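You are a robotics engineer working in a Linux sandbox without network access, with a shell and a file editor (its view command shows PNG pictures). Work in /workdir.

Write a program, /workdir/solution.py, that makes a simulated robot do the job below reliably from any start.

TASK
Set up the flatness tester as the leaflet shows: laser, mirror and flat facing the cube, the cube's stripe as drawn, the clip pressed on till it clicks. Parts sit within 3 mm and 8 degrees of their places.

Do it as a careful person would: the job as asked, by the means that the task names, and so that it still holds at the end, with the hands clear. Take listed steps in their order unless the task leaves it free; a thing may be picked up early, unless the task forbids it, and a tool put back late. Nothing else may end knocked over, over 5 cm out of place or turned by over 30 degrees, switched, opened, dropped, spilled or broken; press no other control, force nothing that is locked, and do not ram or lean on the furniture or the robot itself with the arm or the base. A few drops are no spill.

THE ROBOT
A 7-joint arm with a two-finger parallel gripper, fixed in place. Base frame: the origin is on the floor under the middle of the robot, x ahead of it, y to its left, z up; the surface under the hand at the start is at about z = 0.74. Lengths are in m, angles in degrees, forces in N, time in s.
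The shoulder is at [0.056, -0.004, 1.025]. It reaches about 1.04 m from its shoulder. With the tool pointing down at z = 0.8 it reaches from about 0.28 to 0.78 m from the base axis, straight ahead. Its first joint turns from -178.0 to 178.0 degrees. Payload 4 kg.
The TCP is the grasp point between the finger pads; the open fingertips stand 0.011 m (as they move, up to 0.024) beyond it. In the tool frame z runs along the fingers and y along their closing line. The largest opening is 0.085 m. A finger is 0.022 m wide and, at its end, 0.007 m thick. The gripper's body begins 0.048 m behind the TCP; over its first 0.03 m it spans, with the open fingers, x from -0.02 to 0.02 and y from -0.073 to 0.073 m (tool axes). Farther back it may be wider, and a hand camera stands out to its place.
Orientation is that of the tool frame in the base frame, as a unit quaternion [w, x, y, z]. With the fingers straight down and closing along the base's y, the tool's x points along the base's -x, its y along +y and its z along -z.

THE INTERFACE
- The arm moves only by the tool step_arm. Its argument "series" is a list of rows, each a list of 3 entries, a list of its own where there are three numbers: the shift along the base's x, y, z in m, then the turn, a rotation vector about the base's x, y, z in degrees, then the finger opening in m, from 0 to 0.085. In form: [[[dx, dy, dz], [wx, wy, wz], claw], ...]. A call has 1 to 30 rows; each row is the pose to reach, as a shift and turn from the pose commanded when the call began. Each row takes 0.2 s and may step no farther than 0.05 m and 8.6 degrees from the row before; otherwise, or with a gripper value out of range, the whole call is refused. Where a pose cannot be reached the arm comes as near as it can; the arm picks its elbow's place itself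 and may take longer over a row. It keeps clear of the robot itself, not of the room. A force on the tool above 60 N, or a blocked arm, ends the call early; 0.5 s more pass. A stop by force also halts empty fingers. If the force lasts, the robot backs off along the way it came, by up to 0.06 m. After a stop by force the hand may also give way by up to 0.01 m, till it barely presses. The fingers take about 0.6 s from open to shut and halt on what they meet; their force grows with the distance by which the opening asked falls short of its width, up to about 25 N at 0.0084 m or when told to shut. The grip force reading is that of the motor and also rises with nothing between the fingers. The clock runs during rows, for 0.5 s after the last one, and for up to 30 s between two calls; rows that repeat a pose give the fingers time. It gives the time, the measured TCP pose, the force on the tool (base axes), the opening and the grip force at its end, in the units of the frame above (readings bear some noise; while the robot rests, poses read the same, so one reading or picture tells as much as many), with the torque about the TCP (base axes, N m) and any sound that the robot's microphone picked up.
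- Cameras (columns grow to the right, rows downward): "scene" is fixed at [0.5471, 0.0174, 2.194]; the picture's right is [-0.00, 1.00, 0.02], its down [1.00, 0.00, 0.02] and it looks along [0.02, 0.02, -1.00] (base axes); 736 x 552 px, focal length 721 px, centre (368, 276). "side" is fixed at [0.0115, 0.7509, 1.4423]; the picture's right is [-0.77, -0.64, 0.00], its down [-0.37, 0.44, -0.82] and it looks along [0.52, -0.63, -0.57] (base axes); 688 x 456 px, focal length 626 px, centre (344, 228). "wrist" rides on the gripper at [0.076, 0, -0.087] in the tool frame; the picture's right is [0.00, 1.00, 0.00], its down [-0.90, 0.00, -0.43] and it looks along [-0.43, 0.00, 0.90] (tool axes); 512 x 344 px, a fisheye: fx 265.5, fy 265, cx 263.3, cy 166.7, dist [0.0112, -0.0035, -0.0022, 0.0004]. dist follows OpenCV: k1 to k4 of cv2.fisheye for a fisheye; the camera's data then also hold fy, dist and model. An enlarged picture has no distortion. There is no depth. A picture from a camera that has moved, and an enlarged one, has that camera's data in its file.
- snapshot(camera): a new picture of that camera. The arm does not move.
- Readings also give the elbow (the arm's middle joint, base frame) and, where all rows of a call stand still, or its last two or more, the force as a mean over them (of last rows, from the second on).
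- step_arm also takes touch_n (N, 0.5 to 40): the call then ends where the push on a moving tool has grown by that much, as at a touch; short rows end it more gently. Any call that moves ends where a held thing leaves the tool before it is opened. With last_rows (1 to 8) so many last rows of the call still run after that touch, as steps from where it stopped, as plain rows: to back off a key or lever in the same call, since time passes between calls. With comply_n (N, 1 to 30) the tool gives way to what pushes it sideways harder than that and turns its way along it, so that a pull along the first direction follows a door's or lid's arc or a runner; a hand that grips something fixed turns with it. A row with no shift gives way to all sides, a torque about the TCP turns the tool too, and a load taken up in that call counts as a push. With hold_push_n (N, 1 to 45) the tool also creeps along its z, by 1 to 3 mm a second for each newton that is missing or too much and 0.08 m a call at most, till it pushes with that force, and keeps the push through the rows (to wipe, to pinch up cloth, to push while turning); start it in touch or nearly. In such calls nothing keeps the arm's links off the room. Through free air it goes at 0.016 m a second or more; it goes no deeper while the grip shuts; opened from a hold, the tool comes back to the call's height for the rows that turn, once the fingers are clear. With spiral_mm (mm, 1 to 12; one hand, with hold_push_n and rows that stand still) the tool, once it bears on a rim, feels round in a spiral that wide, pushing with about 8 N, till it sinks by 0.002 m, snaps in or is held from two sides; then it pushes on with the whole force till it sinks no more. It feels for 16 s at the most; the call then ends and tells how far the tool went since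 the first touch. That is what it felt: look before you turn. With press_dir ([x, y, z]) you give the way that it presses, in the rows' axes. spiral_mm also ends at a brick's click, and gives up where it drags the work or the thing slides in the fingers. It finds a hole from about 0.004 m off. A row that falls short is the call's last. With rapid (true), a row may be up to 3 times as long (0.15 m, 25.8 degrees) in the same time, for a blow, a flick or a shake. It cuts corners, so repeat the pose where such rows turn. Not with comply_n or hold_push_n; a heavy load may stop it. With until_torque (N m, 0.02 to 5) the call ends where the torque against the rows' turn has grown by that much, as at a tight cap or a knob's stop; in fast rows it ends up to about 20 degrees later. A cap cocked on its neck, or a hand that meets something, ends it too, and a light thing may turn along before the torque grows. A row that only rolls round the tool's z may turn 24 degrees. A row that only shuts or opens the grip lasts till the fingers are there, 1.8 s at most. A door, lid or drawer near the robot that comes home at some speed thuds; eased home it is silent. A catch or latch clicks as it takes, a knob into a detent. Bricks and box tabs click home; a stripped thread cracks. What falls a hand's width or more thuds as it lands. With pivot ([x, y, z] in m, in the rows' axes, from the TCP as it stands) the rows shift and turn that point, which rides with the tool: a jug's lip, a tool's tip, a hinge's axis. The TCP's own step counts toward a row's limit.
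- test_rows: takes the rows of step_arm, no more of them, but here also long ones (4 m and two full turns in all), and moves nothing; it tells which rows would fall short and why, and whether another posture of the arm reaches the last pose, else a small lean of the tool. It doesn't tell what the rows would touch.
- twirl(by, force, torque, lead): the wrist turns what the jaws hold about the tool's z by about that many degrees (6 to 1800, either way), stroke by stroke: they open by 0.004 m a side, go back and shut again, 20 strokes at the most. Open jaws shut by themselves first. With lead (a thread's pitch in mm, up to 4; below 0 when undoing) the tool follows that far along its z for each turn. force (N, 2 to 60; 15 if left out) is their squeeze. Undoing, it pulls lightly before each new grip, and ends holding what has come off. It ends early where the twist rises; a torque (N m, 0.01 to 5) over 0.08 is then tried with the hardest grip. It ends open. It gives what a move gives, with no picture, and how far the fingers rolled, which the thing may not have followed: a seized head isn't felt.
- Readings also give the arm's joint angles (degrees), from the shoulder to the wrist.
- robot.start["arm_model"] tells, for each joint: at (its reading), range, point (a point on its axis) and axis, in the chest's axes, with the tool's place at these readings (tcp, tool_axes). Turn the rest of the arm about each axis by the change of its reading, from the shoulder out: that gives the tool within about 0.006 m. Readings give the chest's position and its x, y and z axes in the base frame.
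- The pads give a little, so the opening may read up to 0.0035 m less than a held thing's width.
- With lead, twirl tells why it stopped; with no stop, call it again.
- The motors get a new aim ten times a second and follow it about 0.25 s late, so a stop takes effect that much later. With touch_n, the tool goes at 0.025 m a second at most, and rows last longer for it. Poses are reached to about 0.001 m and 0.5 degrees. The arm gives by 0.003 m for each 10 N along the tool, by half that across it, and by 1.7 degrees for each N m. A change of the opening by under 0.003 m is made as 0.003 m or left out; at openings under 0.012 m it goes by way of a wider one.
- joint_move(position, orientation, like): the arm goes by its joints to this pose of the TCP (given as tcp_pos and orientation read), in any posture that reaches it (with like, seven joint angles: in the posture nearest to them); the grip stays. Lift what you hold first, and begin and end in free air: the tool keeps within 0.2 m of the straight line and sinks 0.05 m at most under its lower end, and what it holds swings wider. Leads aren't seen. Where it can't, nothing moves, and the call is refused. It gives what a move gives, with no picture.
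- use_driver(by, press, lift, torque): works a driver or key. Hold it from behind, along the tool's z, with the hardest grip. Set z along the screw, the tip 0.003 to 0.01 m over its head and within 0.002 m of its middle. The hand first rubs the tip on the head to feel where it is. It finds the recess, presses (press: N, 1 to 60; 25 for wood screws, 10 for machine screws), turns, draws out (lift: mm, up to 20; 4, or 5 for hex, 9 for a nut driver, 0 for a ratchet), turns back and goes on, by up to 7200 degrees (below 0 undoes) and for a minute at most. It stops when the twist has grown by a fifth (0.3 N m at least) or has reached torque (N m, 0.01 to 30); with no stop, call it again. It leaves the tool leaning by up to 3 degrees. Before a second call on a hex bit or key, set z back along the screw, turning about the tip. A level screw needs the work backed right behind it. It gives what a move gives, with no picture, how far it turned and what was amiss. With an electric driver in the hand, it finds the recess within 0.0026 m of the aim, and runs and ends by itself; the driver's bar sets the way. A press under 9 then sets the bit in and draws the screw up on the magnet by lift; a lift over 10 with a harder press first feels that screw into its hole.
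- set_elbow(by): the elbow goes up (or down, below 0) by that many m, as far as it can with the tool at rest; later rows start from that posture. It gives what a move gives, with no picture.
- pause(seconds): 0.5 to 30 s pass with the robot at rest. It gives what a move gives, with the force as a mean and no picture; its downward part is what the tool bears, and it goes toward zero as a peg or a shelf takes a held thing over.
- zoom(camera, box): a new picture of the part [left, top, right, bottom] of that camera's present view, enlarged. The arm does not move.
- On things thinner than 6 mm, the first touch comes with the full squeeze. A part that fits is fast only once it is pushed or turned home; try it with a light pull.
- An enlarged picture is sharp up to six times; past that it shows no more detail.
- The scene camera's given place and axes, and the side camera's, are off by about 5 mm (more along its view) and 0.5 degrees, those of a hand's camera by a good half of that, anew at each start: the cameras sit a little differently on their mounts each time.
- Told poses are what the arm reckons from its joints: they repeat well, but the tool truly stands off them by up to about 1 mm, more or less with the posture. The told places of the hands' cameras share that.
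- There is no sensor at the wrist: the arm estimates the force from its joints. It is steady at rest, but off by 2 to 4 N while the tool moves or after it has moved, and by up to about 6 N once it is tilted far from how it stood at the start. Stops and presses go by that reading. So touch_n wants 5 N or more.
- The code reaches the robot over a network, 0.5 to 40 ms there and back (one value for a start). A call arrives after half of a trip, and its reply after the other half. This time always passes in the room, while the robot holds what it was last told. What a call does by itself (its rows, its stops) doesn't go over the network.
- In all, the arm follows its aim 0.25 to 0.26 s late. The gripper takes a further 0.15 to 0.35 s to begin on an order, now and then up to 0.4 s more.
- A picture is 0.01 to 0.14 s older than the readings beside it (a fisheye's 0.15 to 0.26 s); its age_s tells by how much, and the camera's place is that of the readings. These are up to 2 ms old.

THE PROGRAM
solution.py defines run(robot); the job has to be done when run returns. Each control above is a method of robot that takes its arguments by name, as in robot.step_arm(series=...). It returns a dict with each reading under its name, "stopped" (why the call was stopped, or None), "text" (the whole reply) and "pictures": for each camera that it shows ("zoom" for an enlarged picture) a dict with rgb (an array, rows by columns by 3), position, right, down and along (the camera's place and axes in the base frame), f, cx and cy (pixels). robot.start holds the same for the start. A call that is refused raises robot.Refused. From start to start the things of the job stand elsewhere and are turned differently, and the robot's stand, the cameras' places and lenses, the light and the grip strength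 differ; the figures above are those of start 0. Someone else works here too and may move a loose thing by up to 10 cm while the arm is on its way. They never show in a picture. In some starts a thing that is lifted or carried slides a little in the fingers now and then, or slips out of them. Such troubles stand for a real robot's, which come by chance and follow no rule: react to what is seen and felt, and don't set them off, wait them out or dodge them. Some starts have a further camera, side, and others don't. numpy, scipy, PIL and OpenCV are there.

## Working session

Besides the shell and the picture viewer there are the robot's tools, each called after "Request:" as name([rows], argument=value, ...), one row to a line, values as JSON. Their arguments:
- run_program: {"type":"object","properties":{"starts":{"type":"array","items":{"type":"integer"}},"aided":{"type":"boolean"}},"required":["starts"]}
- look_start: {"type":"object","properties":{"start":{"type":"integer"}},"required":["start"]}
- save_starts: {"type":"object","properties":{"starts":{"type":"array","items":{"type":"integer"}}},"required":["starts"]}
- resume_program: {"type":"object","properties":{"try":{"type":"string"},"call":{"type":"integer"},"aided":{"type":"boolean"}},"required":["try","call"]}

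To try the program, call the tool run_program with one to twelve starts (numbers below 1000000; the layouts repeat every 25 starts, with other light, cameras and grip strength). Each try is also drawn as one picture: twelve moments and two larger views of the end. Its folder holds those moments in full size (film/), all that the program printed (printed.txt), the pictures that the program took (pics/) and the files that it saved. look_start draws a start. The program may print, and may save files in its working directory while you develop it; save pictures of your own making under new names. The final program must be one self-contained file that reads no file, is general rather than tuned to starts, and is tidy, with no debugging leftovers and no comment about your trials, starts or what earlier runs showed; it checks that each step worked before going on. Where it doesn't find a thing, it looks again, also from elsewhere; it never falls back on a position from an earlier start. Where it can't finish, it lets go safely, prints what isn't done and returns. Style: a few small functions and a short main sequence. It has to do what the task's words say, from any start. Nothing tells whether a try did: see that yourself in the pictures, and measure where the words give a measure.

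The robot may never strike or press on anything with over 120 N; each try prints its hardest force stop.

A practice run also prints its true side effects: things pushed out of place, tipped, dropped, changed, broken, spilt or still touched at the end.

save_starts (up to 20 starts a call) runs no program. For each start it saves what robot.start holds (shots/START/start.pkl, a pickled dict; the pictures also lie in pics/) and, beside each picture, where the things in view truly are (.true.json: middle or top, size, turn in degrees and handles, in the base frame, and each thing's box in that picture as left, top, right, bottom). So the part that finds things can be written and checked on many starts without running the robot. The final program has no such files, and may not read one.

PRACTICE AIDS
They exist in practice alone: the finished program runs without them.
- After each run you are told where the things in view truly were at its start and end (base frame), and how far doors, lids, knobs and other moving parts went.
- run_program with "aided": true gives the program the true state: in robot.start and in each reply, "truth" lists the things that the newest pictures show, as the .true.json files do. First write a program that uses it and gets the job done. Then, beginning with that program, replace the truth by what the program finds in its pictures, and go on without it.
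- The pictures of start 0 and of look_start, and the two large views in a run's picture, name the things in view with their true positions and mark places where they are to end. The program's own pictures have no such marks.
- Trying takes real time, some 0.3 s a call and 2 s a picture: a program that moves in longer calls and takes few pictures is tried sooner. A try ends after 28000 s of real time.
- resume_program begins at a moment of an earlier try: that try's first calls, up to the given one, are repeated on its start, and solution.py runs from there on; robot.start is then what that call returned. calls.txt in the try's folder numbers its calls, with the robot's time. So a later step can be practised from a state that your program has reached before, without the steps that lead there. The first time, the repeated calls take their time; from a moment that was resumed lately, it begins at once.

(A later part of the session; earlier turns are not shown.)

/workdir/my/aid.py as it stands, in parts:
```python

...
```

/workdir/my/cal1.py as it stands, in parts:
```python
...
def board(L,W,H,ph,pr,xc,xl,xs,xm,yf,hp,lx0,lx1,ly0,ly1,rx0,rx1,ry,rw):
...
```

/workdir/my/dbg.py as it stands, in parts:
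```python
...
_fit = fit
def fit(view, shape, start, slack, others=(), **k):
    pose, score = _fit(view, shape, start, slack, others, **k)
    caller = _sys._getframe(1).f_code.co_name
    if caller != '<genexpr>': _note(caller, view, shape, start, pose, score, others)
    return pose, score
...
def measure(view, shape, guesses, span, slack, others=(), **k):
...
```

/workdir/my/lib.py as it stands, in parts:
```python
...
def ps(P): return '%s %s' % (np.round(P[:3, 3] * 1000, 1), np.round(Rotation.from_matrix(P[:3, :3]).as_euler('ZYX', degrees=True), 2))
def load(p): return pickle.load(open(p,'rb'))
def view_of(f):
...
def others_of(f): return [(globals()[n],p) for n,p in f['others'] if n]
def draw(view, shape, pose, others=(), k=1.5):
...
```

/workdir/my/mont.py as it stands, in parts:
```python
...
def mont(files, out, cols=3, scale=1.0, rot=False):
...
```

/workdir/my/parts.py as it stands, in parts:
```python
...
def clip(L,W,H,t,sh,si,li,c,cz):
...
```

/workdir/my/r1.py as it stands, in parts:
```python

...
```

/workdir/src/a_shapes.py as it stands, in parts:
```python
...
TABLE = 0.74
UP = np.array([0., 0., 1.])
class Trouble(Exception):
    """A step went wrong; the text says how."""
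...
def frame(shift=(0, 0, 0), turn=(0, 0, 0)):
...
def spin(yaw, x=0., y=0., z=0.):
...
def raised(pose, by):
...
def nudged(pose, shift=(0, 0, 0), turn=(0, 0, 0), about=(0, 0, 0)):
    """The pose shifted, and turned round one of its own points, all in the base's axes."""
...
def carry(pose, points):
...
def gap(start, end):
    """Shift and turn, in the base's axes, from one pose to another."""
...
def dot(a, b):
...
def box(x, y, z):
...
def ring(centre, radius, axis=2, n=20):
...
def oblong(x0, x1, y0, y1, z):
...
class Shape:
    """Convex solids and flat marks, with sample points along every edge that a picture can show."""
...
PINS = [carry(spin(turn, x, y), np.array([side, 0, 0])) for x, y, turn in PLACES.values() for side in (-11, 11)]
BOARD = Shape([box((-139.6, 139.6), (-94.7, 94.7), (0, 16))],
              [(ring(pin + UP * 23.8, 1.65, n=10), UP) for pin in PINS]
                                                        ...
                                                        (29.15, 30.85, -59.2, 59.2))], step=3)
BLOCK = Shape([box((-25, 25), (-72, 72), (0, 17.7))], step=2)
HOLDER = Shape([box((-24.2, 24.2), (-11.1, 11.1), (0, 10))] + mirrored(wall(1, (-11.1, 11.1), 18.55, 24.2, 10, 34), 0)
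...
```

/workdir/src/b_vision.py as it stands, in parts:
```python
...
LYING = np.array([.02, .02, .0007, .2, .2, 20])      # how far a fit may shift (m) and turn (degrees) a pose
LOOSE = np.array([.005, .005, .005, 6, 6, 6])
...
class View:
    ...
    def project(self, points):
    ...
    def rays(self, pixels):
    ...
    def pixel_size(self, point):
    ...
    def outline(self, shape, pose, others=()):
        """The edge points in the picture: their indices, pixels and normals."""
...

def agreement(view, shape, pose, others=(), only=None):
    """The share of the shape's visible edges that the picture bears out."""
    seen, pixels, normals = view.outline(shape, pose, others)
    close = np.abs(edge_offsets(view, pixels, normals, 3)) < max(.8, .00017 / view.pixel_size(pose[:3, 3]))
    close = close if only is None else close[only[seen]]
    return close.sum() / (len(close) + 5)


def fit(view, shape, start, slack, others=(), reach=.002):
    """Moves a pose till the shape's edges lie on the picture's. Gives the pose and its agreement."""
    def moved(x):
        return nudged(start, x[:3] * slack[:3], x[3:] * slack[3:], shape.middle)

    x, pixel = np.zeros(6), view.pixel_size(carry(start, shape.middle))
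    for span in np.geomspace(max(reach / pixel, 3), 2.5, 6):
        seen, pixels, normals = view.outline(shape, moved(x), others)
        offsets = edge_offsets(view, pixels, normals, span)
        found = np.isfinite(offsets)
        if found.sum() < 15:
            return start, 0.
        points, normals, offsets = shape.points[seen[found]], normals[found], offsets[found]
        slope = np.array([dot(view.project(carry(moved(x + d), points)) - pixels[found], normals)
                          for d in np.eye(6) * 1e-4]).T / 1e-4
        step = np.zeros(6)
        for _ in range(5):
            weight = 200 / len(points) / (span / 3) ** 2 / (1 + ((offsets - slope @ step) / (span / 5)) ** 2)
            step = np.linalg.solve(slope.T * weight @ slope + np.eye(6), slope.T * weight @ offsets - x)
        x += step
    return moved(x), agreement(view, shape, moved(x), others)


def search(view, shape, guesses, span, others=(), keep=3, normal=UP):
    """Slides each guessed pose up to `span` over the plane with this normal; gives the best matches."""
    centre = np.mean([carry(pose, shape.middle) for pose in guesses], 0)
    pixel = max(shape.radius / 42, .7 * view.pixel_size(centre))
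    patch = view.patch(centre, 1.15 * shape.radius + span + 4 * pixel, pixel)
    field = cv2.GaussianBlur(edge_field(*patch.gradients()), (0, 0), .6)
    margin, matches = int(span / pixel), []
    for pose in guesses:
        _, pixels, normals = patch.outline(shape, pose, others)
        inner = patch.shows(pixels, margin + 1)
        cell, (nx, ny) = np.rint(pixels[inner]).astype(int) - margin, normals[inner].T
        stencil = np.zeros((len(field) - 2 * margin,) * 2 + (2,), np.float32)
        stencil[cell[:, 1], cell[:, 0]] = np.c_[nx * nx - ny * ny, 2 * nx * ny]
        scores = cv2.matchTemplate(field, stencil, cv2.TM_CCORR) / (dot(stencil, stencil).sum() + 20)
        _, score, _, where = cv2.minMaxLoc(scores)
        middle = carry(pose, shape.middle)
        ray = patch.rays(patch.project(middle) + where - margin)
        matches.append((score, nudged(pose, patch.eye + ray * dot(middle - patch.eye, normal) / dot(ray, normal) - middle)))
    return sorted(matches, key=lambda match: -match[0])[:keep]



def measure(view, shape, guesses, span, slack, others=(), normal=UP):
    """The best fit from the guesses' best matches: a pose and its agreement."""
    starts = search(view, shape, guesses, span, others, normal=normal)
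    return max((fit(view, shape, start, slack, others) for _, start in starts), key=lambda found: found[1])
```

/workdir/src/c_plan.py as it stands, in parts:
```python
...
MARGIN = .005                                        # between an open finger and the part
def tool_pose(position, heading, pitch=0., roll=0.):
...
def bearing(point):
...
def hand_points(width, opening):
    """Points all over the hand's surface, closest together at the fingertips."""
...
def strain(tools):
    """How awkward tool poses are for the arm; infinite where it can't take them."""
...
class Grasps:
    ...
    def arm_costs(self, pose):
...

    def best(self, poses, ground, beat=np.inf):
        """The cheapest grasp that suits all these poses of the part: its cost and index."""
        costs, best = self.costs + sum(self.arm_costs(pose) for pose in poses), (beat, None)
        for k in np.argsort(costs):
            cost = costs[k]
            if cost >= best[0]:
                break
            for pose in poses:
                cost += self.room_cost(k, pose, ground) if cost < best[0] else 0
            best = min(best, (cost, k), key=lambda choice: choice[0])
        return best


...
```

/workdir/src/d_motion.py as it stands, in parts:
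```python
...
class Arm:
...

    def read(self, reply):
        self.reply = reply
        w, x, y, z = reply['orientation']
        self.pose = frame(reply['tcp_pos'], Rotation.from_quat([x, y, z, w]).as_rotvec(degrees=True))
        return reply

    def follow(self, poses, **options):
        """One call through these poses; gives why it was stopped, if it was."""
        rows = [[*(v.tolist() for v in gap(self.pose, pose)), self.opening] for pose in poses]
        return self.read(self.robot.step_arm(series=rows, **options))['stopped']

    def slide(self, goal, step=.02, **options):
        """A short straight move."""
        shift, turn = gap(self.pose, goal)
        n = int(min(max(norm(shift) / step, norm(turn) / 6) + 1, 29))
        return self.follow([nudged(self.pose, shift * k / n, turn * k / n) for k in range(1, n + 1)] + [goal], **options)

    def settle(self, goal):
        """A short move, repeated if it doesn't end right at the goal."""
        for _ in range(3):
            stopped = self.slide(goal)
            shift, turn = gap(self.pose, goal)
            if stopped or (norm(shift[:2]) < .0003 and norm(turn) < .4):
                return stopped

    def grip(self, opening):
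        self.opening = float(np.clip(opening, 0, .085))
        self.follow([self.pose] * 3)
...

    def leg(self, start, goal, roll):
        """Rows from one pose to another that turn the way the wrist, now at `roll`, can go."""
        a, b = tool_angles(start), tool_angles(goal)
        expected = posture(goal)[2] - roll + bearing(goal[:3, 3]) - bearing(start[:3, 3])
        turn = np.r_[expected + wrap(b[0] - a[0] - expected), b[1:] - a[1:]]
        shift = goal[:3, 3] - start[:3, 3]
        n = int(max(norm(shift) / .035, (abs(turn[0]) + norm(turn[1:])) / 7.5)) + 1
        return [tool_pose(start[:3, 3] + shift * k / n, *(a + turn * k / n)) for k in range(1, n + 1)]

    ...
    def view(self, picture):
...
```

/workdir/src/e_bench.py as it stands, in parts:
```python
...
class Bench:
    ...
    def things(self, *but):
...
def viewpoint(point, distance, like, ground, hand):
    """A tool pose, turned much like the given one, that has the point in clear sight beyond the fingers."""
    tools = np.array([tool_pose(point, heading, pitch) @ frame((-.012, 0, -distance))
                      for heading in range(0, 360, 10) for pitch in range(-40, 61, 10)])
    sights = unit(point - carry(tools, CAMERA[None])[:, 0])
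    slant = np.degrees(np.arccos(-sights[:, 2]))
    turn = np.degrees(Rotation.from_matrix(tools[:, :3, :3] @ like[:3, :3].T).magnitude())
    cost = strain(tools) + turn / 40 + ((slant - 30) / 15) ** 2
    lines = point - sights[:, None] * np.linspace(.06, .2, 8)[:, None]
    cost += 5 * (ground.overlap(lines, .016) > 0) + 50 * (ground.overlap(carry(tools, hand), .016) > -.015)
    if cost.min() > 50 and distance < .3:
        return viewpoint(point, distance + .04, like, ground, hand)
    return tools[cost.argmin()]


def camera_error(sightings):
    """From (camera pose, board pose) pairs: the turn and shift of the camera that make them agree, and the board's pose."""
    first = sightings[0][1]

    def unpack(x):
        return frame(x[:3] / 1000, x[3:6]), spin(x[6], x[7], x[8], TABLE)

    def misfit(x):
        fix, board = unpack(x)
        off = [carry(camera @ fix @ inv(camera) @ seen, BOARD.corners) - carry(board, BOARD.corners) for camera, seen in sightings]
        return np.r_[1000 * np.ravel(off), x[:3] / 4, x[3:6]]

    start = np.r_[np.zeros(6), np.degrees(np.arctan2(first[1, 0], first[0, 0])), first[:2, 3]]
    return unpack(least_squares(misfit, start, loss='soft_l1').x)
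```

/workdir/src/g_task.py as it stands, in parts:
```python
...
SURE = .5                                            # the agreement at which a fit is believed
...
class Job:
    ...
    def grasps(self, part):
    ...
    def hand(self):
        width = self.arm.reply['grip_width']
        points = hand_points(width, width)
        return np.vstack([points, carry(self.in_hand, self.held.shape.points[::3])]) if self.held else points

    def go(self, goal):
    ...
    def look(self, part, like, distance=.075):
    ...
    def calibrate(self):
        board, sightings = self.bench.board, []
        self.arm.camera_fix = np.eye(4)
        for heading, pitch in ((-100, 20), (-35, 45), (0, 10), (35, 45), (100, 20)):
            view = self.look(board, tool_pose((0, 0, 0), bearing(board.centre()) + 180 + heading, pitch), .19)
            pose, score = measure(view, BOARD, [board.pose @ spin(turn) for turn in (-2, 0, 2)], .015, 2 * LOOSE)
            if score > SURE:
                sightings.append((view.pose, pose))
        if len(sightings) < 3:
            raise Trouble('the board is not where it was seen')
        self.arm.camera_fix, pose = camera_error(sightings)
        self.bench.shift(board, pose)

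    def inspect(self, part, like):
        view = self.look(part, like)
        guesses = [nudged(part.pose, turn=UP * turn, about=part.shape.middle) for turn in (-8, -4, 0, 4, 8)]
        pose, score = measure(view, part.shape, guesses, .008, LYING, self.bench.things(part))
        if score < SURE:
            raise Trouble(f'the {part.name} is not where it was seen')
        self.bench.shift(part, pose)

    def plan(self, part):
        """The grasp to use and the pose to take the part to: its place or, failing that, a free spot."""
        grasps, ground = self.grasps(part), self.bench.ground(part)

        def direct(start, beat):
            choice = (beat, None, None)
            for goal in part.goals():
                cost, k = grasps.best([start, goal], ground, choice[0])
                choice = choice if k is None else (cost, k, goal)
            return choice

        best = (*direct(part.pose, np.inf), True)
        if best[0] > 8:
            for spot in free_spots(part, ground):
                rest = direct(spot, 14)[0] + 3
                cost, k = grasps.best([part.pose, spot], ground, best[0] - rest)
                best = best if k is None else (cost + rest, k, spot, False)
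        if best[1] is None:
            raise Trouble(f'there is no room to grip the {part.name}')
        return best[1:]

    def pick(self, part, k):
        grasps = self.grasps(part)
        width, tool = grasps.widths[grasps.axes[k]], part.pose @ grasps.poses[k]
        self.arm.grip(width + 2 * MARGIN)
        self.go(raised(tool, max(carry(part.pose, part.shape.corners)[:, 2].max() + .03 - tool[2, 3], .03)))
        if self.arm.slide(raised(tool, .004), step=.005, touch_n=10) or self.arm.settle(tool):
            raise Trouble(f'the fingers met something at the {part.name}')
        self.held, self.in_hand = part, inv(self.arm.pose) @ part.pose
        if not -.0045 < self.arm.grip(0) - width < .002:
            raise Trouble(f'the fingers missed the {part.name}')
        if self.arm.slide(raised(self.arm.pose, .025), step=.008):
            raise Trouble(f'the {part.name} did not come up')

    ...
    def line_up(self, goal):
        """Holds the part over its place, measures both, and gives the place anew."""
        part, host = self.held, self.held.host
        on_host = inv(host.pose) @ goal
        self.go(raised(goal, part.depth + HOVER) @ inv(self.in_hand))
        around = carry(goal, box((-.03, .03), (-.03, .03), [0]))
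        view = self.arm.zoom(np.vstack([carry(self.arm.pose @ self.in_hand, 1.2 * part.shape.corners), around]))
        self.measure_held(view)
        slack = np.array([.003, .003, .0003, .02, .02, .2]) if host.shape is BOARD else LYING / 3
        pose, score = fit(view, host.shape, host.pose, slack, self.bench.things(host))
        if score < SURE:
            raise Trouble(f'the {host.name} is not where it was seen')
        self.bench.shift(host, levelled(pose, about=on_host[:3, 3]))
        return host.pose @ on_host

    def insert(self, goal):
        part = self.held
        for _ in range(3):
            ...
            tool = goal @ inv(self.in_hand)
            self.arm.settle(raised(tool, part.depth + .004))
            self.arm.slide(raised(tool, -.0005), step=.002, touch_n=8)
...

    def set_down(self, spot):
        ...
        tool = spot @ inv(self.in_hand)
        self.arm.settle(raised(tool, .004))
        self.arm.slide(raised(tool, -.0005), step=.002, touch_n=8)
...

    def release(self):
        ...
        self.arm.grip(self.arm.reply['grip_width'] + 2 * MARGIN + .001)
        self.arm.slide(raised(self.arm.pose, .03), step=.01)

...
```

```bash
cd /workdir; python3 - <<'E'
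s=open('src/a_shapes.py').read()
a=s.index("BOARD = Shape("); b=s.index("BLOCK = Shape(")
s=s[:a]+'''DECK = box((-139.6, 139.6), (-94.7, 94.7), (0, 16))
PRINT = [(oblong(*sides, 16), UP) for sides in ((-134.1, -19.85, -89.25, -58), (-60.1, 97.1, -.85, .85),
                                                (29.15, 30.85, -59.2, 59.2))]
GRID = [(ring(hole, radius, n=8), UP) for hole in box(range(-125, 126, 25), range(-75, 76, 25), [16])
        for radius in (1.95, 2.38) if hole[0] > -20 or hole[1] > -60]
BOARD = Shape([DECK], PRINT + [(ring(pin + UP * 23.8, 1.65, n=10), UP) for pin in PINS], step=3)
BOARD_CLOSE = Shape([DECK], PRINT + GRID, step=1.5)
'''+s[b:]
open('src/a_shapes.py','w').write(s)

s=open('src/b_vision.py').read()
s=s.replace("def agreement(view, shape, pose, others=(), only=None):","def agreement(view, shape, pose, others=()):")
s=s.replace("    seen, pixels, normals = view.outline(shape, pose, others)\n    close = np.abs(","    _, pixels, normals = view.outline(shape, pose, others)\n    close = np.abs(")
s=s.replace("    close = close if only is None else close[only[seen]]\n","")
s=s.replace('''def search(view, shape, guesses, span, others=(), keep=3, normal=UP):
    """Slides each guessed pose up to `span` over the plane with this normal; gives the best matches."""
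    centre = np.mean([carry(pose, shape.middle) for pose in guesses], 0)
    pixel = max(shape.radius / 42, .7 * view.pixel_size(centre))
    patch = view.patch(centre, 1.15 * shape.radius + span + 4 * pixel, pixel)
''','''def search(view, shape, guesses, span, others=(), normal=UP, focus=None):
    """Slides each guessed pose up to `span` over the plane with this normal; gives the best matches.
    `focus` is the centre and radius of the piece of the shape to go by, if not all of it."""
    centre, radius = focus or (np.mean([carry(pose, shape.middle) for pose in guesses], 0), shape.radius)
    pixel = max(radius / (120 if focus else 42), .7 * view.pixel_size(centre))
    patch = view.patch(centre, 1.15 * radius + span + 4 * pixel, pixel)
''')
s=s.replace('''        middle = carry(pose, shape.middle)
        ray = patch.rays(patch.project(middle) + where - margin)
        matches.append((score, nudged(pose, patch.eye + ray * dot(middle - patch.eye, normal) / dot(ray, normal) - middle)))
    return sorted(matches, key=lambda match: -match[0])[:keep]''','''        ray = patch.rays(patch.project(centre) + where - margin)
        matches.append((score, nudged(pose, patch.eye + ray * dot(centre - patch.eye, normal) / dot(ray, normal) - centre)))
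    return sorted(matches, key=lambda match: -match[0])''')
s=s.replace('''def measure(view, shape, guesses, span, slack, others=(), normal=UP):
    """The best fit from the guesses' best matches: a pose and its agreement."""
    starts = search(view, shape, guesses, span, others, normal=normal)
    return max((fit(view, shape, start, slack, others) for _, start in starts), key=lambda found: found[1])''','''def measure(view, shape, guesses, span, slack, others=(), **how):
    """The best fit from the guesses' best matches: a pose and its agreement."""
    starts = [start for _, start in search(view, shape, guesses, span, others, **how)[:3]]
    reaches = (.0006, .0012) if 'focus' in how else (shape.radius / 40, shape.radius / 16)
    return max((fit(view, shape, start, slack, others, reach) for start in starts for reach in reaches), key=lambda f: f[1])''')
s=s.replace("def fit(view, shape, start, slack, others=(), reach=.002):","def fit(view, shape, start, slack, others, reach):")
open('src/b_vision.py','w').write(s)

s=open('src/d_motion.py').read()
a=s.index("    def read(self"); b=s.index("    def leg(")
s=s[:a]+'''    def read(self, reply):
        self.reply = reply
        w, x, y, z = reply['orientation']
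        self.pose = self.aim = frame(reply['tcp_pos'], Rotation.from_quat([x, y, z, w]).as_rotvec(degrees=True))
        return reply

    def follow(self, poses, **options):
        """One call through these poses; gives why it was stopped, if it was."""
        rows = [[*(v.tolist() for v in gap(self.aim, pose)), self.opening] for pose in poses]
        stopped = self.read(self.robot.step_arm(series=rows, **options))['stopped']
        shift, turn = gap(self.pose, poses[-1])
        if not stopped and norm(shift) < .002 and norm(turn) < 1.2:
            self.aim = nudged(self.pose, .7 * shift, .7 * turn)     # the arm rests a little off its aim
        return stopped

    def slide(self, goal, step=.02, **options):
        """A short straight move."""
        shift, turn = gap(self.aim, goal)
        n = int(min(max(norm(shift) / step, norm(turn) / 6) + 1, 29))
        return self.follow([nudged(self.aim, shift * k / n, turn * k / n) for k in range(1, n + 1)] + [goal], **options)

    def grip(self, opening):
        self.opening = float(np.clip(opening, 0, .085))
        self.follow([self.aim] * 2)
        return self.reply['grip_width']

'''+s[b:]
s=s.replace("n = int(max(norm(shift) / .035, (abs(turn[0]) + norm(turn[1:])) / 7.5)) + 1","n = int(max(norm(shift) / .042, norm(turn) / 7.5)) + 1")
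open('src/d_motion.py','w').write(s)

s=open('src/c_plan.py').read()
s=s.replace('''    def best(self, poses, ground, beat=np.inf):
        """The cheapest grasp that suits all these poses of the part: its cost and index."""
        costs, best = self.costs + sum(self.arm_costs(pose) for pose in poses), (beat, None)
''','''    def best(self, poses, ground, tool, beat):
        """The cheapest grasp that suits these poses of the part, coming from this tool pose: its cost and index."""
        turning = .3 * (1 - self.poses[:, :3, 0] @ (inv(poses[0]) @ tool)[:3, 0])
        costs, best = self.costs + turning + sum(self.arm_costs(pose) for pose in poses), (beat, None)
''')
open('src/c_plan.py','w').write(s)

s=open('src/g_task.py').read()
s=s.replace("grasps.best([start, goal], ground, choice[0])","grasps.best([start, goal], ground, self.arm.pose, choice[0])")
s=s.replace("grasps.best([part.pose, spot], ground, best[0] - rest)","grasps.best([part.pose, spot], ground, self.arm.pose, best[0] - rest)")
s=s.replace("""        self.arm.grip(width + 2 * MARGIN)
        self.go(raised(tool, max(carry(part.pose, part.shape.corners)[:, 2].max() + .03 - tool[2, 3], .03)))
        if self.arm.slide(raised(tool, .004), step=.005, touch_n=10) or self.arm.settle(tool):
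""","""        self.arm.opening = min(width + 2 * MARGIN, .085)
        lowest = carry(tool, grasps.points[grasps.axes[k]])[:, 2].min()
        self.go(raised(tool, carry(part.pose, part.shape.corners)[:, 2].max() + .008 - lowest))
        if self.arm.slide(tool, step=.005, touch_n=10):
""")
s=s.replace("self.arm.slide(raised(self.arm.pose, .025), step=.008)","self.arm.slide(raised(self.arm.aim, .02), step=.011)")
s=s.replace("""        width = self.arm.reply['grip_width']
        points = hand_points(width, width)
""","""        points = hand_points(*sorted((self.arm.reply['grip_width'], self.arm.opening or self.arm.reply['grip_width'])))
""")
a=s.index("        slack = np.array([.003, .003, .0003"); b=s.index("        if score < SURE:\n            raise Trouble(f'the {host.name}")
s=s[:a]+'''        others, focus = self.bench.things(host), (carry(goal, np.zeros(3)), .045)
        if host.shape is BOARD:
            pose, score = measure(view, BOARD_CLOSE, [host.pose], .006, np.r_[.003, .003, .0005, .03, .03, .3], others, focus=focus)
            score = min(score, 1.5 * agreement(view, BOARD, pose, others))
        else:
            pose, score = measure(view, host.shape, [host.pose], .006, LYING / 3, others)
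'''+s[b:]
s=s.replace("self.arm.settle(raised(tool, part.depth + .004))","self.arm.slide(raised(tool, part.depth + .004))").replace("self.arm.settle(raised(tool, .004))","self.arm.slide(raised(tool, .004))")
s=s.replace("self.arm.slide(raised(self.arm.pose, .03), step=.01)","self.arm.slide(raised(self.arm.aim, .024), step=.013)")
open('src/g_task.py','w').write(s)
s=open('my/dbg.py').read()
s=s.replace("def fit(view, shape, start, slack, others=(), **k):\n    pose, score = _fit(view, shape, start, slack, others, **k)","def fit(view, shape, start, slack, others, reach):\n    pose, score = _fit(view, shape, start, slack, others, reach)")
open('my/dbg.py','w').write(s)
E
cat > my/t4.py <<'E'
exec(open('/workdir/my/lib.py').read())
F=load('/workdir/runs/007_start0/fits.pkl'); ims=[]
for f in F:
    v=view_of(f); o=others_of(f); t=time.time()
    if f['caller']=='calibrate': p,s=measure(v,BOARD,[f['start']@spin(t) for t in (-2,0,2)],.015,2*LOOSE); sh=BOARD
    elif f['caller']=='line_up' and f['name']=='BOARD':
        g=f['start']@spin(0,{8:-.098,12:.03}[f['n']],0,.016); sh=BOARD_CLOSE
        p,s=measure(v,sh,[f['start']],.006,np.r_[.003, .003, .0005, .03, .03, .3],o,focus=(g[:3,3],.045)); print(agreement(v,BOARD,p,o)); ims.append(draw(v,sh,p,o))
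    elif f['caller']=='line_up':
        sh=globals()[f['name']]; p,s=measure(v,sh,[f['start']],.006,LYING/3,o); ims.append(draw(v,sh,p,o))
    else: continue
    print(f['n'],f['name'],'%.2f'%s,ps(p),'%.1f'%(time.time()-t))
mont(ims,'/workdir/my/m1.png',3,.8)
E
python3 my/t4.py; my/build.sh my/dbg.py my/aid.py my/r1.py
```

```text
1 BOARD 0.97 [462.9  84.5 739. ] [148.4   -0.54   0.16] 0.2
2 BOARD 0.94 [466.3  83.8 739.6] [148.32   0.17   0.26] 0.2
3 BOARD 0.97 [466.6  86.1 736.7] [148.83   0.59   0.01] 0.2
4 BOARD 0.88 [468.7  90.5 738.7] [148.36   0.27  -0.03] 0.2
5 BOARD 0.96 [465.5  92.5 740. ] [148.32   0.18  -0.42] 0.2
0.8064516129032258
8 BOARD 0.84 [464.8  87.5 739.9] [149.1  -0.    0. ] 0.1
0.5121951219512195
12 BOARD 0.48 [464.1  86.9 738.4] [149.06   0.    -0.02] 0.1
16 SEAT 0.74 [440.2 103.7 754.6] [-30.92   0.02   0.01] 0.1
966 solution.py
```

View /workdir/my/m1.png

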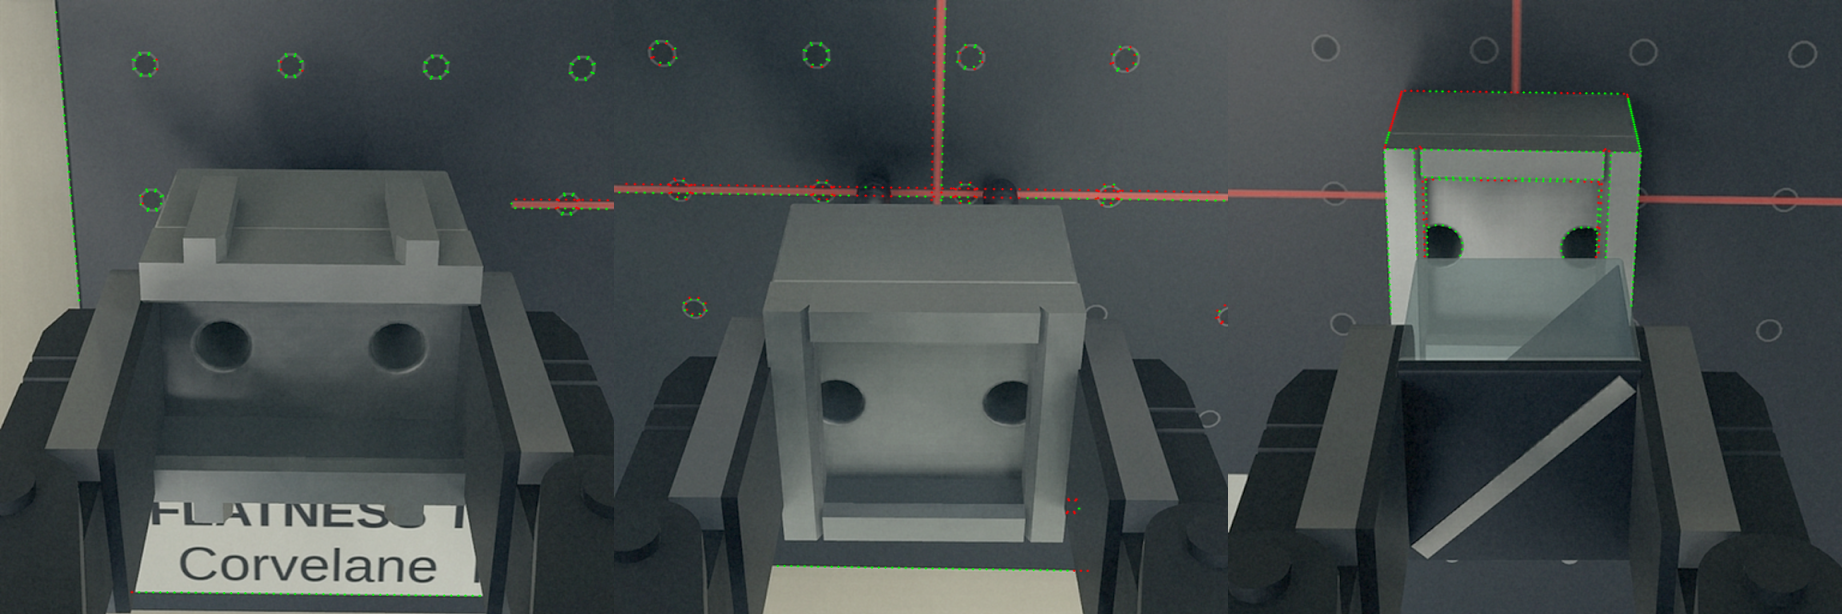

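```bash
cd /workdir; python3 - <<'E'
s=open('src/a_shapes.py').read()
s=s.replace("(-60.1, 97.1, -.85, .85)","(-60, 97, -.75, .75)").replace("(29.15, 30.85, -59.2, 59.2)","(29.25, 30.75, -59.1, 59.1)")
open('src/a_shapes.py','w').write(s)
s=open('src/e_bench.py').read()
s=s.replace("cost = strain(tools) + turn / 40 + ((slant - 30) / 15) ** 2","cost = strain(tools) + turn / 30 + (np.maximum(abs(slant - 30) - 10, 0) / 12) ** 2")
s=s.replace("spin(x[6], x[7], x[8], TABLE)","spin(x[6], x[7], x[8], TABLE + x[9] / 1000)").replace("x[:3] / 4, x[3:6]]","x[:3] / 4, x[3:6], x[9]]").replace("first[:2, 3]]","first[:2, 3], 0]")
open('src/e_bench.py','w').write(s)
s=open('src/g_task.py').read()
s=s.replace("""        for heading, pitch in ((-100, 20), (-35, 45), (0, 10), (35, 45), (100, 20)):
            view = self.look(board, tool_pose((0, 0, 0), bearing(board.centre()) + 180 + heading, pitch), .19)
""","""        for heading, pitch, distance in ((90, 20, .24), (90, 0, .12), (180, 30, .2), (180, 0, .12), (270, 0, .12), (270, 20, .24)):
            view = self.look(board, tool_pose((0, 0, 0), bearing(board.centre()) + heading, pitch), distance)
""")
s=s.replace("[board.pose @ spin(turn) for turn in (-2, 0, 2)], .015, 2 * LOOSE)","[board.pose @ spin(turn) for turn in (-1.5, 0, 1.5)], .015, 2 * LOOSE)")
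open('src/g_task.py','w').write(s)
E
python3 my/t4.py | tail -5; my/build.sh my/dbg.py my/aid.py my/r1.py
```

```text
0.8064516129032258
8 BOARD 0.83 [464.9  87.6 739.9] [149.06  -0.     0.01] 0.1
0.6991869918699187
12 BOARD 0.60 [464.1  86.7 738.3] [149.07   0.    -0.03] 0.1
16 SEAT 0.74 [440.2 103.7 754.6] [-30.92   0.02   0.01] 0.1
966 solution.py
```

Request:
run_program(starts=[0], aided=true)

```text
start 0: the program ran to its end; ended at 372 s after 221 calls; force stops 0; side effects: none; picture: runs/008_start0/film.png
truly, at the start (base frame, m): breadboard middle [0.466, 0.089, 0.752], turned 149.0 degrees; slotted holder middle [0.395, -0.151, 0.757], turned 130.0 degrees; gold flat middle [0.573, -0.115, 0.768], turned -86.0 degrees; slotted holder middle [0.696, 0.024, 0.757], turned 72.0 degrees; blue lens middle [0.61, -0.112, 0.768], turned -86.0 degrees; slotted holder middle [0.556, -0.193, 0.757], turned -87.0 degrees; white screen middle [0.648, -0.11, 0.768], turned -86.0 degrees; slotted holder middle [0.739, -0.191, 0.757], turned -45.0 degrees; green mirror middle [0.686, -0.107, 0.768], turned -86.0 degrees; cube seat middle [0.681, 0.112, 0.753], turned -77.0 degrees; splitter cube middle [0.673, 0.305, 0.752], turned -22.0 degrees; laser cradle middle [0.589, 0.315, 0.756], turned -68.0 degrees; laser middle [0.652, 0.48, 0.752], turned 48.0 degrees; laser clip middle [0.515, 0.318, 0.749], turned 153.0 degrees; slotted block middle [0.629, -0.111, 0.749], turned -86.0 degrees
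truly, at the end (base frame, m): breadboard middle [0.466, 0.089, 0.752], turned 149.0 degrees; slotted holder middle [0.494, 0.072, 0.773], turned 59.0 degrees; gold flat middle [0.404, 0.045, 0.789], turned 149.0 degrees; slotted holder middle [0.477, 0.164, 0.773], turned 149.0 degrees; blue lens middle [0.495, 0.072, 0.789], turned 58.0 degrees; slotted holder middle [0.374, 0.145, 0.773], turned -121.0 degrees; white screen middle [0.477, 0.164, 0.789], turned -31.0 degrees; slotted holder middle [0.404, 0.044, 0.773], turned 149.0 degrees; green mirror middle [0.374, 0.145, 0.789], turned -121.0 degrees; cube seat middle [0.441, 0.104, 0.769], turned -31.0 degrees; splitter cube middle [0.441, 0.104, 0.788], turned -32.0 degrees; laser cradle middle [0.55, 0.038, 0.772], turned 148.0 degrees; laser middle [0.548, 0.04, 0.788], turned 148.0 degrees; laser clip middle [0.55, 0.038, 0.791], turned 148.0 degrees; slotted block middle [0.629, -0.111, 0.749], turned -86.0 degrees; leaflet middle [0.834, 0.15, 0.873], turned -88.0 degrees
0. ]
[ 445] INSTALL lens
[ 446]  plan lens axis 0 costs 1.2 [('0.0', np.float64(0.0), [-176.0, -0.0, 0.0]), ('0.0', np.float64(0.5), [-32.0, -0.0, 0.0])] tcp [ 0.   0.  52.2] [492.4  70.8 765.2] [58.5 -0.  -0.1] (True,)
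[ 449]    mv11 [ 597.9 -112.4  842.4] [180   0   0] e [-0.1 -0.4 -0.6] 0.3 F [2.6, -0.7, 0.5] w46.6 J [  5  46  30  82 -25  59  30] t351   
[ 450]  fit#55 inspect CLEAR_PLATE score 0.97 [ 608.7 -112.3  745.3] [-86.5   0.1   0.1] moved [-1.4 -0.4  0.3] [ 0.1 -0.  -0.5]
[ 451]  plan lens axis 0 costs 1.2 [('0.0', np.float64(0.0), [-176.0, 0.0, -0.0]), ('0.0', np.float64(0.5), [-32.0, -0.0, 0.0])] tcp [ 0.   0.  52.2] [492.4  70.8 765.2] [58.5 -0.  -0.1] (True,)
[ 451] PICK lens
[ 452]    mv4 [ 608.4 -112.5  822.4] [-176    0    0] e [-0.2 -0.1 -0.1] 0.3 F [0.9, 0.4, 1.6] w46.6 J [  3  48  28  80 -25  57  34] t353   
[ 454]    mv7 [ 608.6 -112.7  797.1] [-177    0    0] e [-0.  -0.3 -0.4] 0.3 F [1.6, 1.3, 0.6] w46.6 J [  3  50  27  82 -26  54  34] t355 {'touch_n': 10}  
[ 455]    mv2 [ 608.6 -112.5  796.7] [-177    0    0] e [-0.  -0.  -0.7] 0.3 F [1.4, 0.4, 1.1] w35.9 J [  3  50  27  81 -26  55  34] t356   
[ 456]    mv3 [ 609.  -112.5  817. ] [-177    0    0] e [ 0.4 -0.  -0.2] 0.2 F [2.2, 0.0, -0.3] w35.9 J [  3  49  28  80 -24  57  33] t357   
[ 456] INSERT
[ 462]    mv24 [492.9  71.2 869.5] [-32   0   0] e [0.3 0.2 0.5] 0.4 F [2.3, 0.4, 0.3] w35.9 J [  3  30  -8 103   5  48 134] t362   
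[ 464]  fit#56 measure_held CLEAR_PLATE score 0.72 [489.8  71.5 816.9] [58.3 -1.   0.7] moved [-2.8  0.  -0.8] [1.1 0.1 0.1]
[ 465]  fit#57 line_up HOLDER score 0.72 [493.4  70.  754.7] [58.4 -0.  -0.1] moved [ 0.9 -0.7 -0.5] [ 0.  -0.  -0.1]
[ 466]    mv3 [496.1  70.9 845.4] [-32   0  -1] e [-0.3  0.1  0.1] 0.4 F [1.4, 0.2, 0.9] w35.9 J [  4  33  -8 103   7  45 133] t364   
[ 472]    mv16 [496.7  71.1 818.1] [-32   0  -1] e [0.3 0.3 1.3] 0.2 F [-0.3, 1.1, 1.7] w35.9 J [  5  36  -7 105   8  40 132] t368 {'touch_n': 8}  
[ 472] RELEASE
[ 474]    mv2 [496.3  71.2 816.7] [-32   0  -1] e [-0.2  0.3 -0.5] 0.2 F [0.6, 0.7, -1.1] w46.6 J [  5  36  -7 105   8  40 132] t369   
[ 475]    mv3 [496.   70.9 840.5] [-32   0  -1] e [-0.4 -0.1 -0.5] 0.1 F [2.1, -0.8, 0.6] w46.6 J [  4  33  -8 104   7  44 132] t370   
[ 476]    mv4 [503.9  63.8 863.8] [-30   0   0] e [-0.2 -0.5  0.3] 0.1 F [3.2, 0.3, -0.8] w46.6 J [  1  32 -10 101   7  48 136] t371   
[ 478]  fit#58 inspect CLEAR_PLATE score 0.90 [493.   70.8 766. ] [58.2 -0.1  0.3] moved [-0.6  0.4  0.5] [ 0.1  0.3 -0.4]
```

```bash
cd /workdir/runs/008_start0; grep -E 'fix|measure_held|line_up' printed.txt | cut -c1-150; sed -n '/INSTALL laser/,/INSTALL flat holder/p' printed.txt | grep -E 'mv|inspect' | cut -c1-200
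```

```text
[  70] fix [ 0.3  2.6 -1.9] [-0.1 -0.5 -0.2] board [464.3  88.  740.1] [148.6   0.    0. ]
[  90]  fit#8 measure_held CRADLE score 0.72 [546.4  34.6 792.1] [148.6  -0.2  -0.2] moved [-2.1 -2.4 -0.3] [ 0.2  0.2 -0. ]
[  91]  fit#9 line_up BOARD_CLOSE score 0.80 [465.1  87.8 740.2] [148.7  -0.   -0. ] moved [ 0.8 -0.2  0.1] [ 0.  -0.   0.1]
[ 119]  fit#12 measure_held SEAT score 0.80 [436.8 102.5 791.7] [-32.1   0.3  -0.2] moved [-2.4 -1.  -0.8] [-0.2  0.3 -0.7]
[ 119]  fit#13 line_up BOARD_CLOSE score 0.65 [464.4  86.9 738.9] [148.6   0.   -0. ] moved [-0.8 -0.9 -1.4] [ 0.  -0.  -0.1]
[ 145]  fit#16 measure_held CUBE score 0.82 [437.6 102.1 807.3] [-31.5  -0.3   0.1] moved [-1.3  0.  -1.4] [ 0.4 -0.3 -0. ]
[ 145]  fit#17 line_up SEAT score 0.78 [438.7 103.2 755. ] [-31.7   0.1  -0.3] moved [-0.3  0.7 -0.3] [-0.1  0.   0.1]
[ 173]  fit#20 measure_held LASER score 0.65 [544.2  36.6 814.8] [147.5  -0.2  -0.3] moved [-2.7  0.8  0.9] [ 0.3 -0.1 -0.8]
[ 173]  fit#21 line_up CRADLE score 0.60 [548.8  36.9 755.4] [148.4  -0.1  -0.2] moved [1.5 1.2 0.7] [-0.  0. -0.]
[ 219]  fit#24 measure_held CLIP score 0.77 [546.8  35.  814.3] [-31.7  -0.5   0.5] moved [-2.2 -1.1 -0.4] [ 0.1 -0.6 -0.1]
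[ 219]  fit#25 line_up CRADLE score 0.56 [549.8  35.3 755.9] [148.4   0.   -0. ] moved [ 1.  -1.5  0.6] [ 0. -0. -0.]
[ 255]  fit#28 measure_held HOLDER score 0.70 [399.6  40.1 790.5] [148.6  -0.1  -0.7] moved [-2.6 -2.3 -0.1] [ 0.4 -0.3 -0.2]
[ 256]  fit#29 line_up BOARD_CLOSE score 0.63 [464.   86.9 739.1] [148.5   0.   -0. ] moved [-0.4  0.   0.2] [ 0. -0. -0.]
[ 281]  fit#32 measure_held HOLDER score 0.74 [371.3 141.4 791.5] [-121.3    0.2   -0.9] moved [ 0.1 -1.7  0.7] [0.6 0.8 0.2]
[ 282]  fit#33 line_up BOARD_CLOSE score 0.67 [463.7  87.6 739.9] [148.6   0.   -0. ] moved [-0.3  0.7  0.8] [-0.  -0.   0.1]
[ 306]  fit#36 measure_held HOLDER score 0.79 [473.8 163.6 791.5] [148.3   0.1   0.1] moved [-1.4  0.1 -0.4] [-0.2 -0.  -0.5]
[ 306]  fit#37 line_up BOARD_CLOSE score 0.71 [463.8  87.4 739.4] [148.5  -0.    0. ] moved [ 0.  -0.1 -0.5] [-0.   0.  -0.1]
[ 337]  fit#40 measure_held HOLDER score 0.73 [491.7  69.  791.8] [58.3 -0.2  0.4] moved [-0.4 -1.4  0.7] [ 0.2  0.3 -0.1]
[ 337]  fit#41 line_up BOARD_CLOSE score 0.62 [464.4  88.  740.2] [148.6   0.   -0. ] moved [0.6 0.5 0.8] [-0.  -0.   0.1]
[ 366]  fit#44 measure_held FACED_PLATE score 0.81 [400.9  43.5 816.5] [148.3   1.1  -0.8] moved [-2.1 -1.  -0.7] [-0.1 -1.3 -0.3]
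[ 366]  fit#45 line_up HOLDER score 0.73 [403.5  43.8 755. ] [148.6  -0.1  -0.3] moved [ 1.  -0.2 -0.7] [-0. -0. -0.]
[ 397]  fit#48 measure_held FACED_PLATE score 0.85 [371.3 144.5 816.3] [-122.     1.2   -1.2] moved [-1.  -0.8 -0.9] [ 1.7  0.3 -0.6]
[ 397]  fit#49 line_up HOLDER score 0.83 [372.3 144.1 755.1] [-121.6    0.     0.2] moved [-0.4 -0.3 -0.4] [ 0.  -0.   0.1]
[ 429]  fit#52 measure_held CLEAR_PLATE score 0.71 [473.6 163.9 816.6] [-31.1  -0.   -0.7] moved [-0.8  0.3 -0.7] [-0.4  0.3 -0. ]
[ 429]  fit#53 line_up HOLDER score 0.76 [475.2 162.5 754.8] [148.7  -0.   -0. ] moved [ 0.2 -1.  -0.7] [-0.  -0.  -0.1]
[ 464]  fit#56 measure_held CLEAR_PLATE score 0.72 [489.8  71.5 816.9] [58.3 -1.   0.7] moved [-2.8  0.  -0.8] [1.1 0.1 0.1]
[ 465]  fit#57 line_up HOLDER score 0.72 [493.4  70.  754.7] [58.4 -0.  -0.1] moved [ 0.9 -0.7 -0.5] [ 0.  -0.  -0.1]
[ 161]    mv14 [635.5 460.9 823. ] [-130   10    0] e [-0.5 -0.1 -0.8] 0.4 F [2.1, 1.2, 1.0] w35.9 J [40 65  7 39 -9 67 16] t125   
[ 163]  fit#19 inspect LASER score 0.79 [647.6 476.5 739.3] [48.1  0.   0.2] moved [-2.  -0.9 -0.7] [0.1 0.2 0.1]
[ 165]    mv4 [630.4 456.9 797.2] [-132   10    0] e [ 0.1 -0.1  0.1] 0.2 F [2.6, 1.5, 1.0] w32.9 J [ 40  65   7  44 -10  62  15] t127   
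[ 166]    mv5 [630.7 456.9 780.6] [-132   10    0] e [ 0.4 -0.1 -0.1] 0.2 F [0.2, 1.2, 1.2] w32.9 J [ 40  66   7  45 -10  60  15] t129 {'touch_n': 10}  
[ 167]    mv2 [630.6 456.9 780.6] [-132   10    0] e [ 0.2 -0.1 -0.1] 0.4 F [0.3, 1.2, 1.0] w24.1 J [ 40  66   7  45 -10  60  14] t130   
[ 168]    mv3 [630.6 457.2 800.3] [-132   10    0] e [ 0.1  0.2 -0.4] 0.3 F [2.2, 0.1, -0.9] w24.1 J [ 40  65   7  44 -10  62  14] t131   
[ 171]    mv17 [569.3  22.4 855.1] [-31  10   0] e [-0.2  0.2 -0.3] 0.2 F [0.5, -0.6, -0.1] w24.1 J [-12  46 -21  78  10  67 140] t135   
[ 175]    mv3 [573.9  23.2 831. ] [-31  10   0] e [-0.2 -0.1 -0.2] 0.1 F [1.1, -1.0, 0.3] w24.1 J [-12  48 -21  78  11  64 140] t137   
[ 178]    mv10 [574.5  23.2 816.6] [-31  10   0] e [ 0.4 -0.1  1.9] 0.1 F [2.7, -1.1, 1.4] w24.1 J [-12  50 -21  79  12  63 140] t139 {'touch_n': 8}  
[ 180]    mv2 [574.8  23.  814.5] [-31  10   0] e [ 0.6 -0.3 -0.8] 0.1 F [2.2, -1.3, -1.1] w35.2 J [-12  50 -21  79  12  62 140] t140   
[ 181]    mv3 [574.3  23.1 839.2] [-31  10   0] e [-0.1 -0.1  0.2] 0.2 F [2.1, 0.6, -1.6] w35.2 J [-12  48 -21  78  11  65 140] t142   
[ 182]    mv4 [554.6  31.2 863. ] [-40   0   0] e [-0.9  0.3 -0.2] 0.3 F [1.5, 1.2, 0.5] w35.2 J [ -8  38 -17  91  13  53 126] t143   
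[ 184]  fit#22 inspect LASER score 0.66 [548.7  36.7 776.2] [149.   -0.    0.1] moved [-0.5 -0.1  0. ] [-0.1  0.2  0.6]
[ 195]    mv27 [465.6 346.8 799. ] [150  40   0] e [0.3 0.1 0.3] 0.2 F [2.8, 0.4, 1.8] w35.2 J [102  83  86  96 -55  54 -47] t154   
[ 197]  fit#23 inspect CLIP score 0.74 [526.8 310.6 747.2] [151.5  89.9  -1.9] moved [-0.7 -1.1 -1.8] [0.1 0.1 0.4]
[ 203]    mv4 [492.1 327.8 788.4] [154  45   0] e [-0.3 -0.1  0.2] 0.2 F [3.0, 0.5, 2.9] w49.2 J [102  85  84 100 -58  46 -42] t159   
[ 204]    mv6 [492.5 328.1 765.5] [154  45   0] e [ 0.1  0.2 -0.7] 0.3 F [3.3, 0.8, 3.2] w49.2 J [102  88  82 100 -60  45 -42] t161 {'touch_n': 10}  
[ 206]    mv2 [492.5 328.2 765.7] [154  45   0] e [ 0.1  0.3 -0.3] 0.2 F [3.4, 1.0, 3.1] w38.9 J [102  88  82 100 -60  45 -42] t162   
[ 208]    mv3 [492.  327.6 785.9] [154  45   0] e [-0.4 -0.4 -0. ] 0.1 F [3.7, 0.6, 1.5] w38.9 J [102  86  84 100 -59  46 -42] t164   
[ 216]    mv29 [533.2  46.5 856. ] [-31 -45   0] e [0.1 0.4 0. ] 0.3 F [3.5, 1.7, 0.9] w38.9 J [ 70  48  62 130  35  -5  83] t170   
[ 218]    mv2 [533.1  45.4 853.3] [-31 -45   0] e [ 0.  -0.7 -0.1] 0.2 F [4.2, 2.4, 1.7] w38.9 J [ 71  50  62 130  35  -7  83] t171   
[ 221]    mv3 [536.2  45.4 830.3] [-31 -45   0] e [-0.3 -0.4 -0.2] 0.4 F [3.4, 2.5, 2.7] w38.9 J [ 69  54  61 130  33 -10  82] t172   
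[ 224]    mv10 [536.4  46.7 816.4] [-31 -45  -1] e [-0.1  0.9  2.7] 0.4 F [1.4, 3.1, 9.3] w38.9 J [ 69  57  60 130  32 -11  81] t175 {'touch_n': 8}  
[ 226]    mv2 [536.3  46.8 816.5] [-31 -45  -1] e [-0.1  0.1  0.1] 0.0 F [2.7, 2.6, 2.7] w50.3 J [ 69  57  60 130  32 -11  81] t177   
[ 226]    mv3 [536.9  46.  837.9] [-31 -44  -1] e [ 0.5 -0.7 -2.5] 0.4 F [2.1, -0.3, 1.3] w50.3 J [ 69  52  60 130  34  -8  82] t178   
[ 228]    mv7 [538.5  45.3 866.2] [-40 -20   0] e [-0.2 -0.   0.3] 0.2 F [1.7, -0.2, 0.2] w50.3 J [ 24  29  12 110  20  31 109] t180   
[ 230]  fit#26 inspect CLIP score 0.71 [549.7  36.  776.3] [-31.9  -0.2   0.2] moved [-0.1 -0.1 -1.1] [ 0.3 -0.  -0.1]
```

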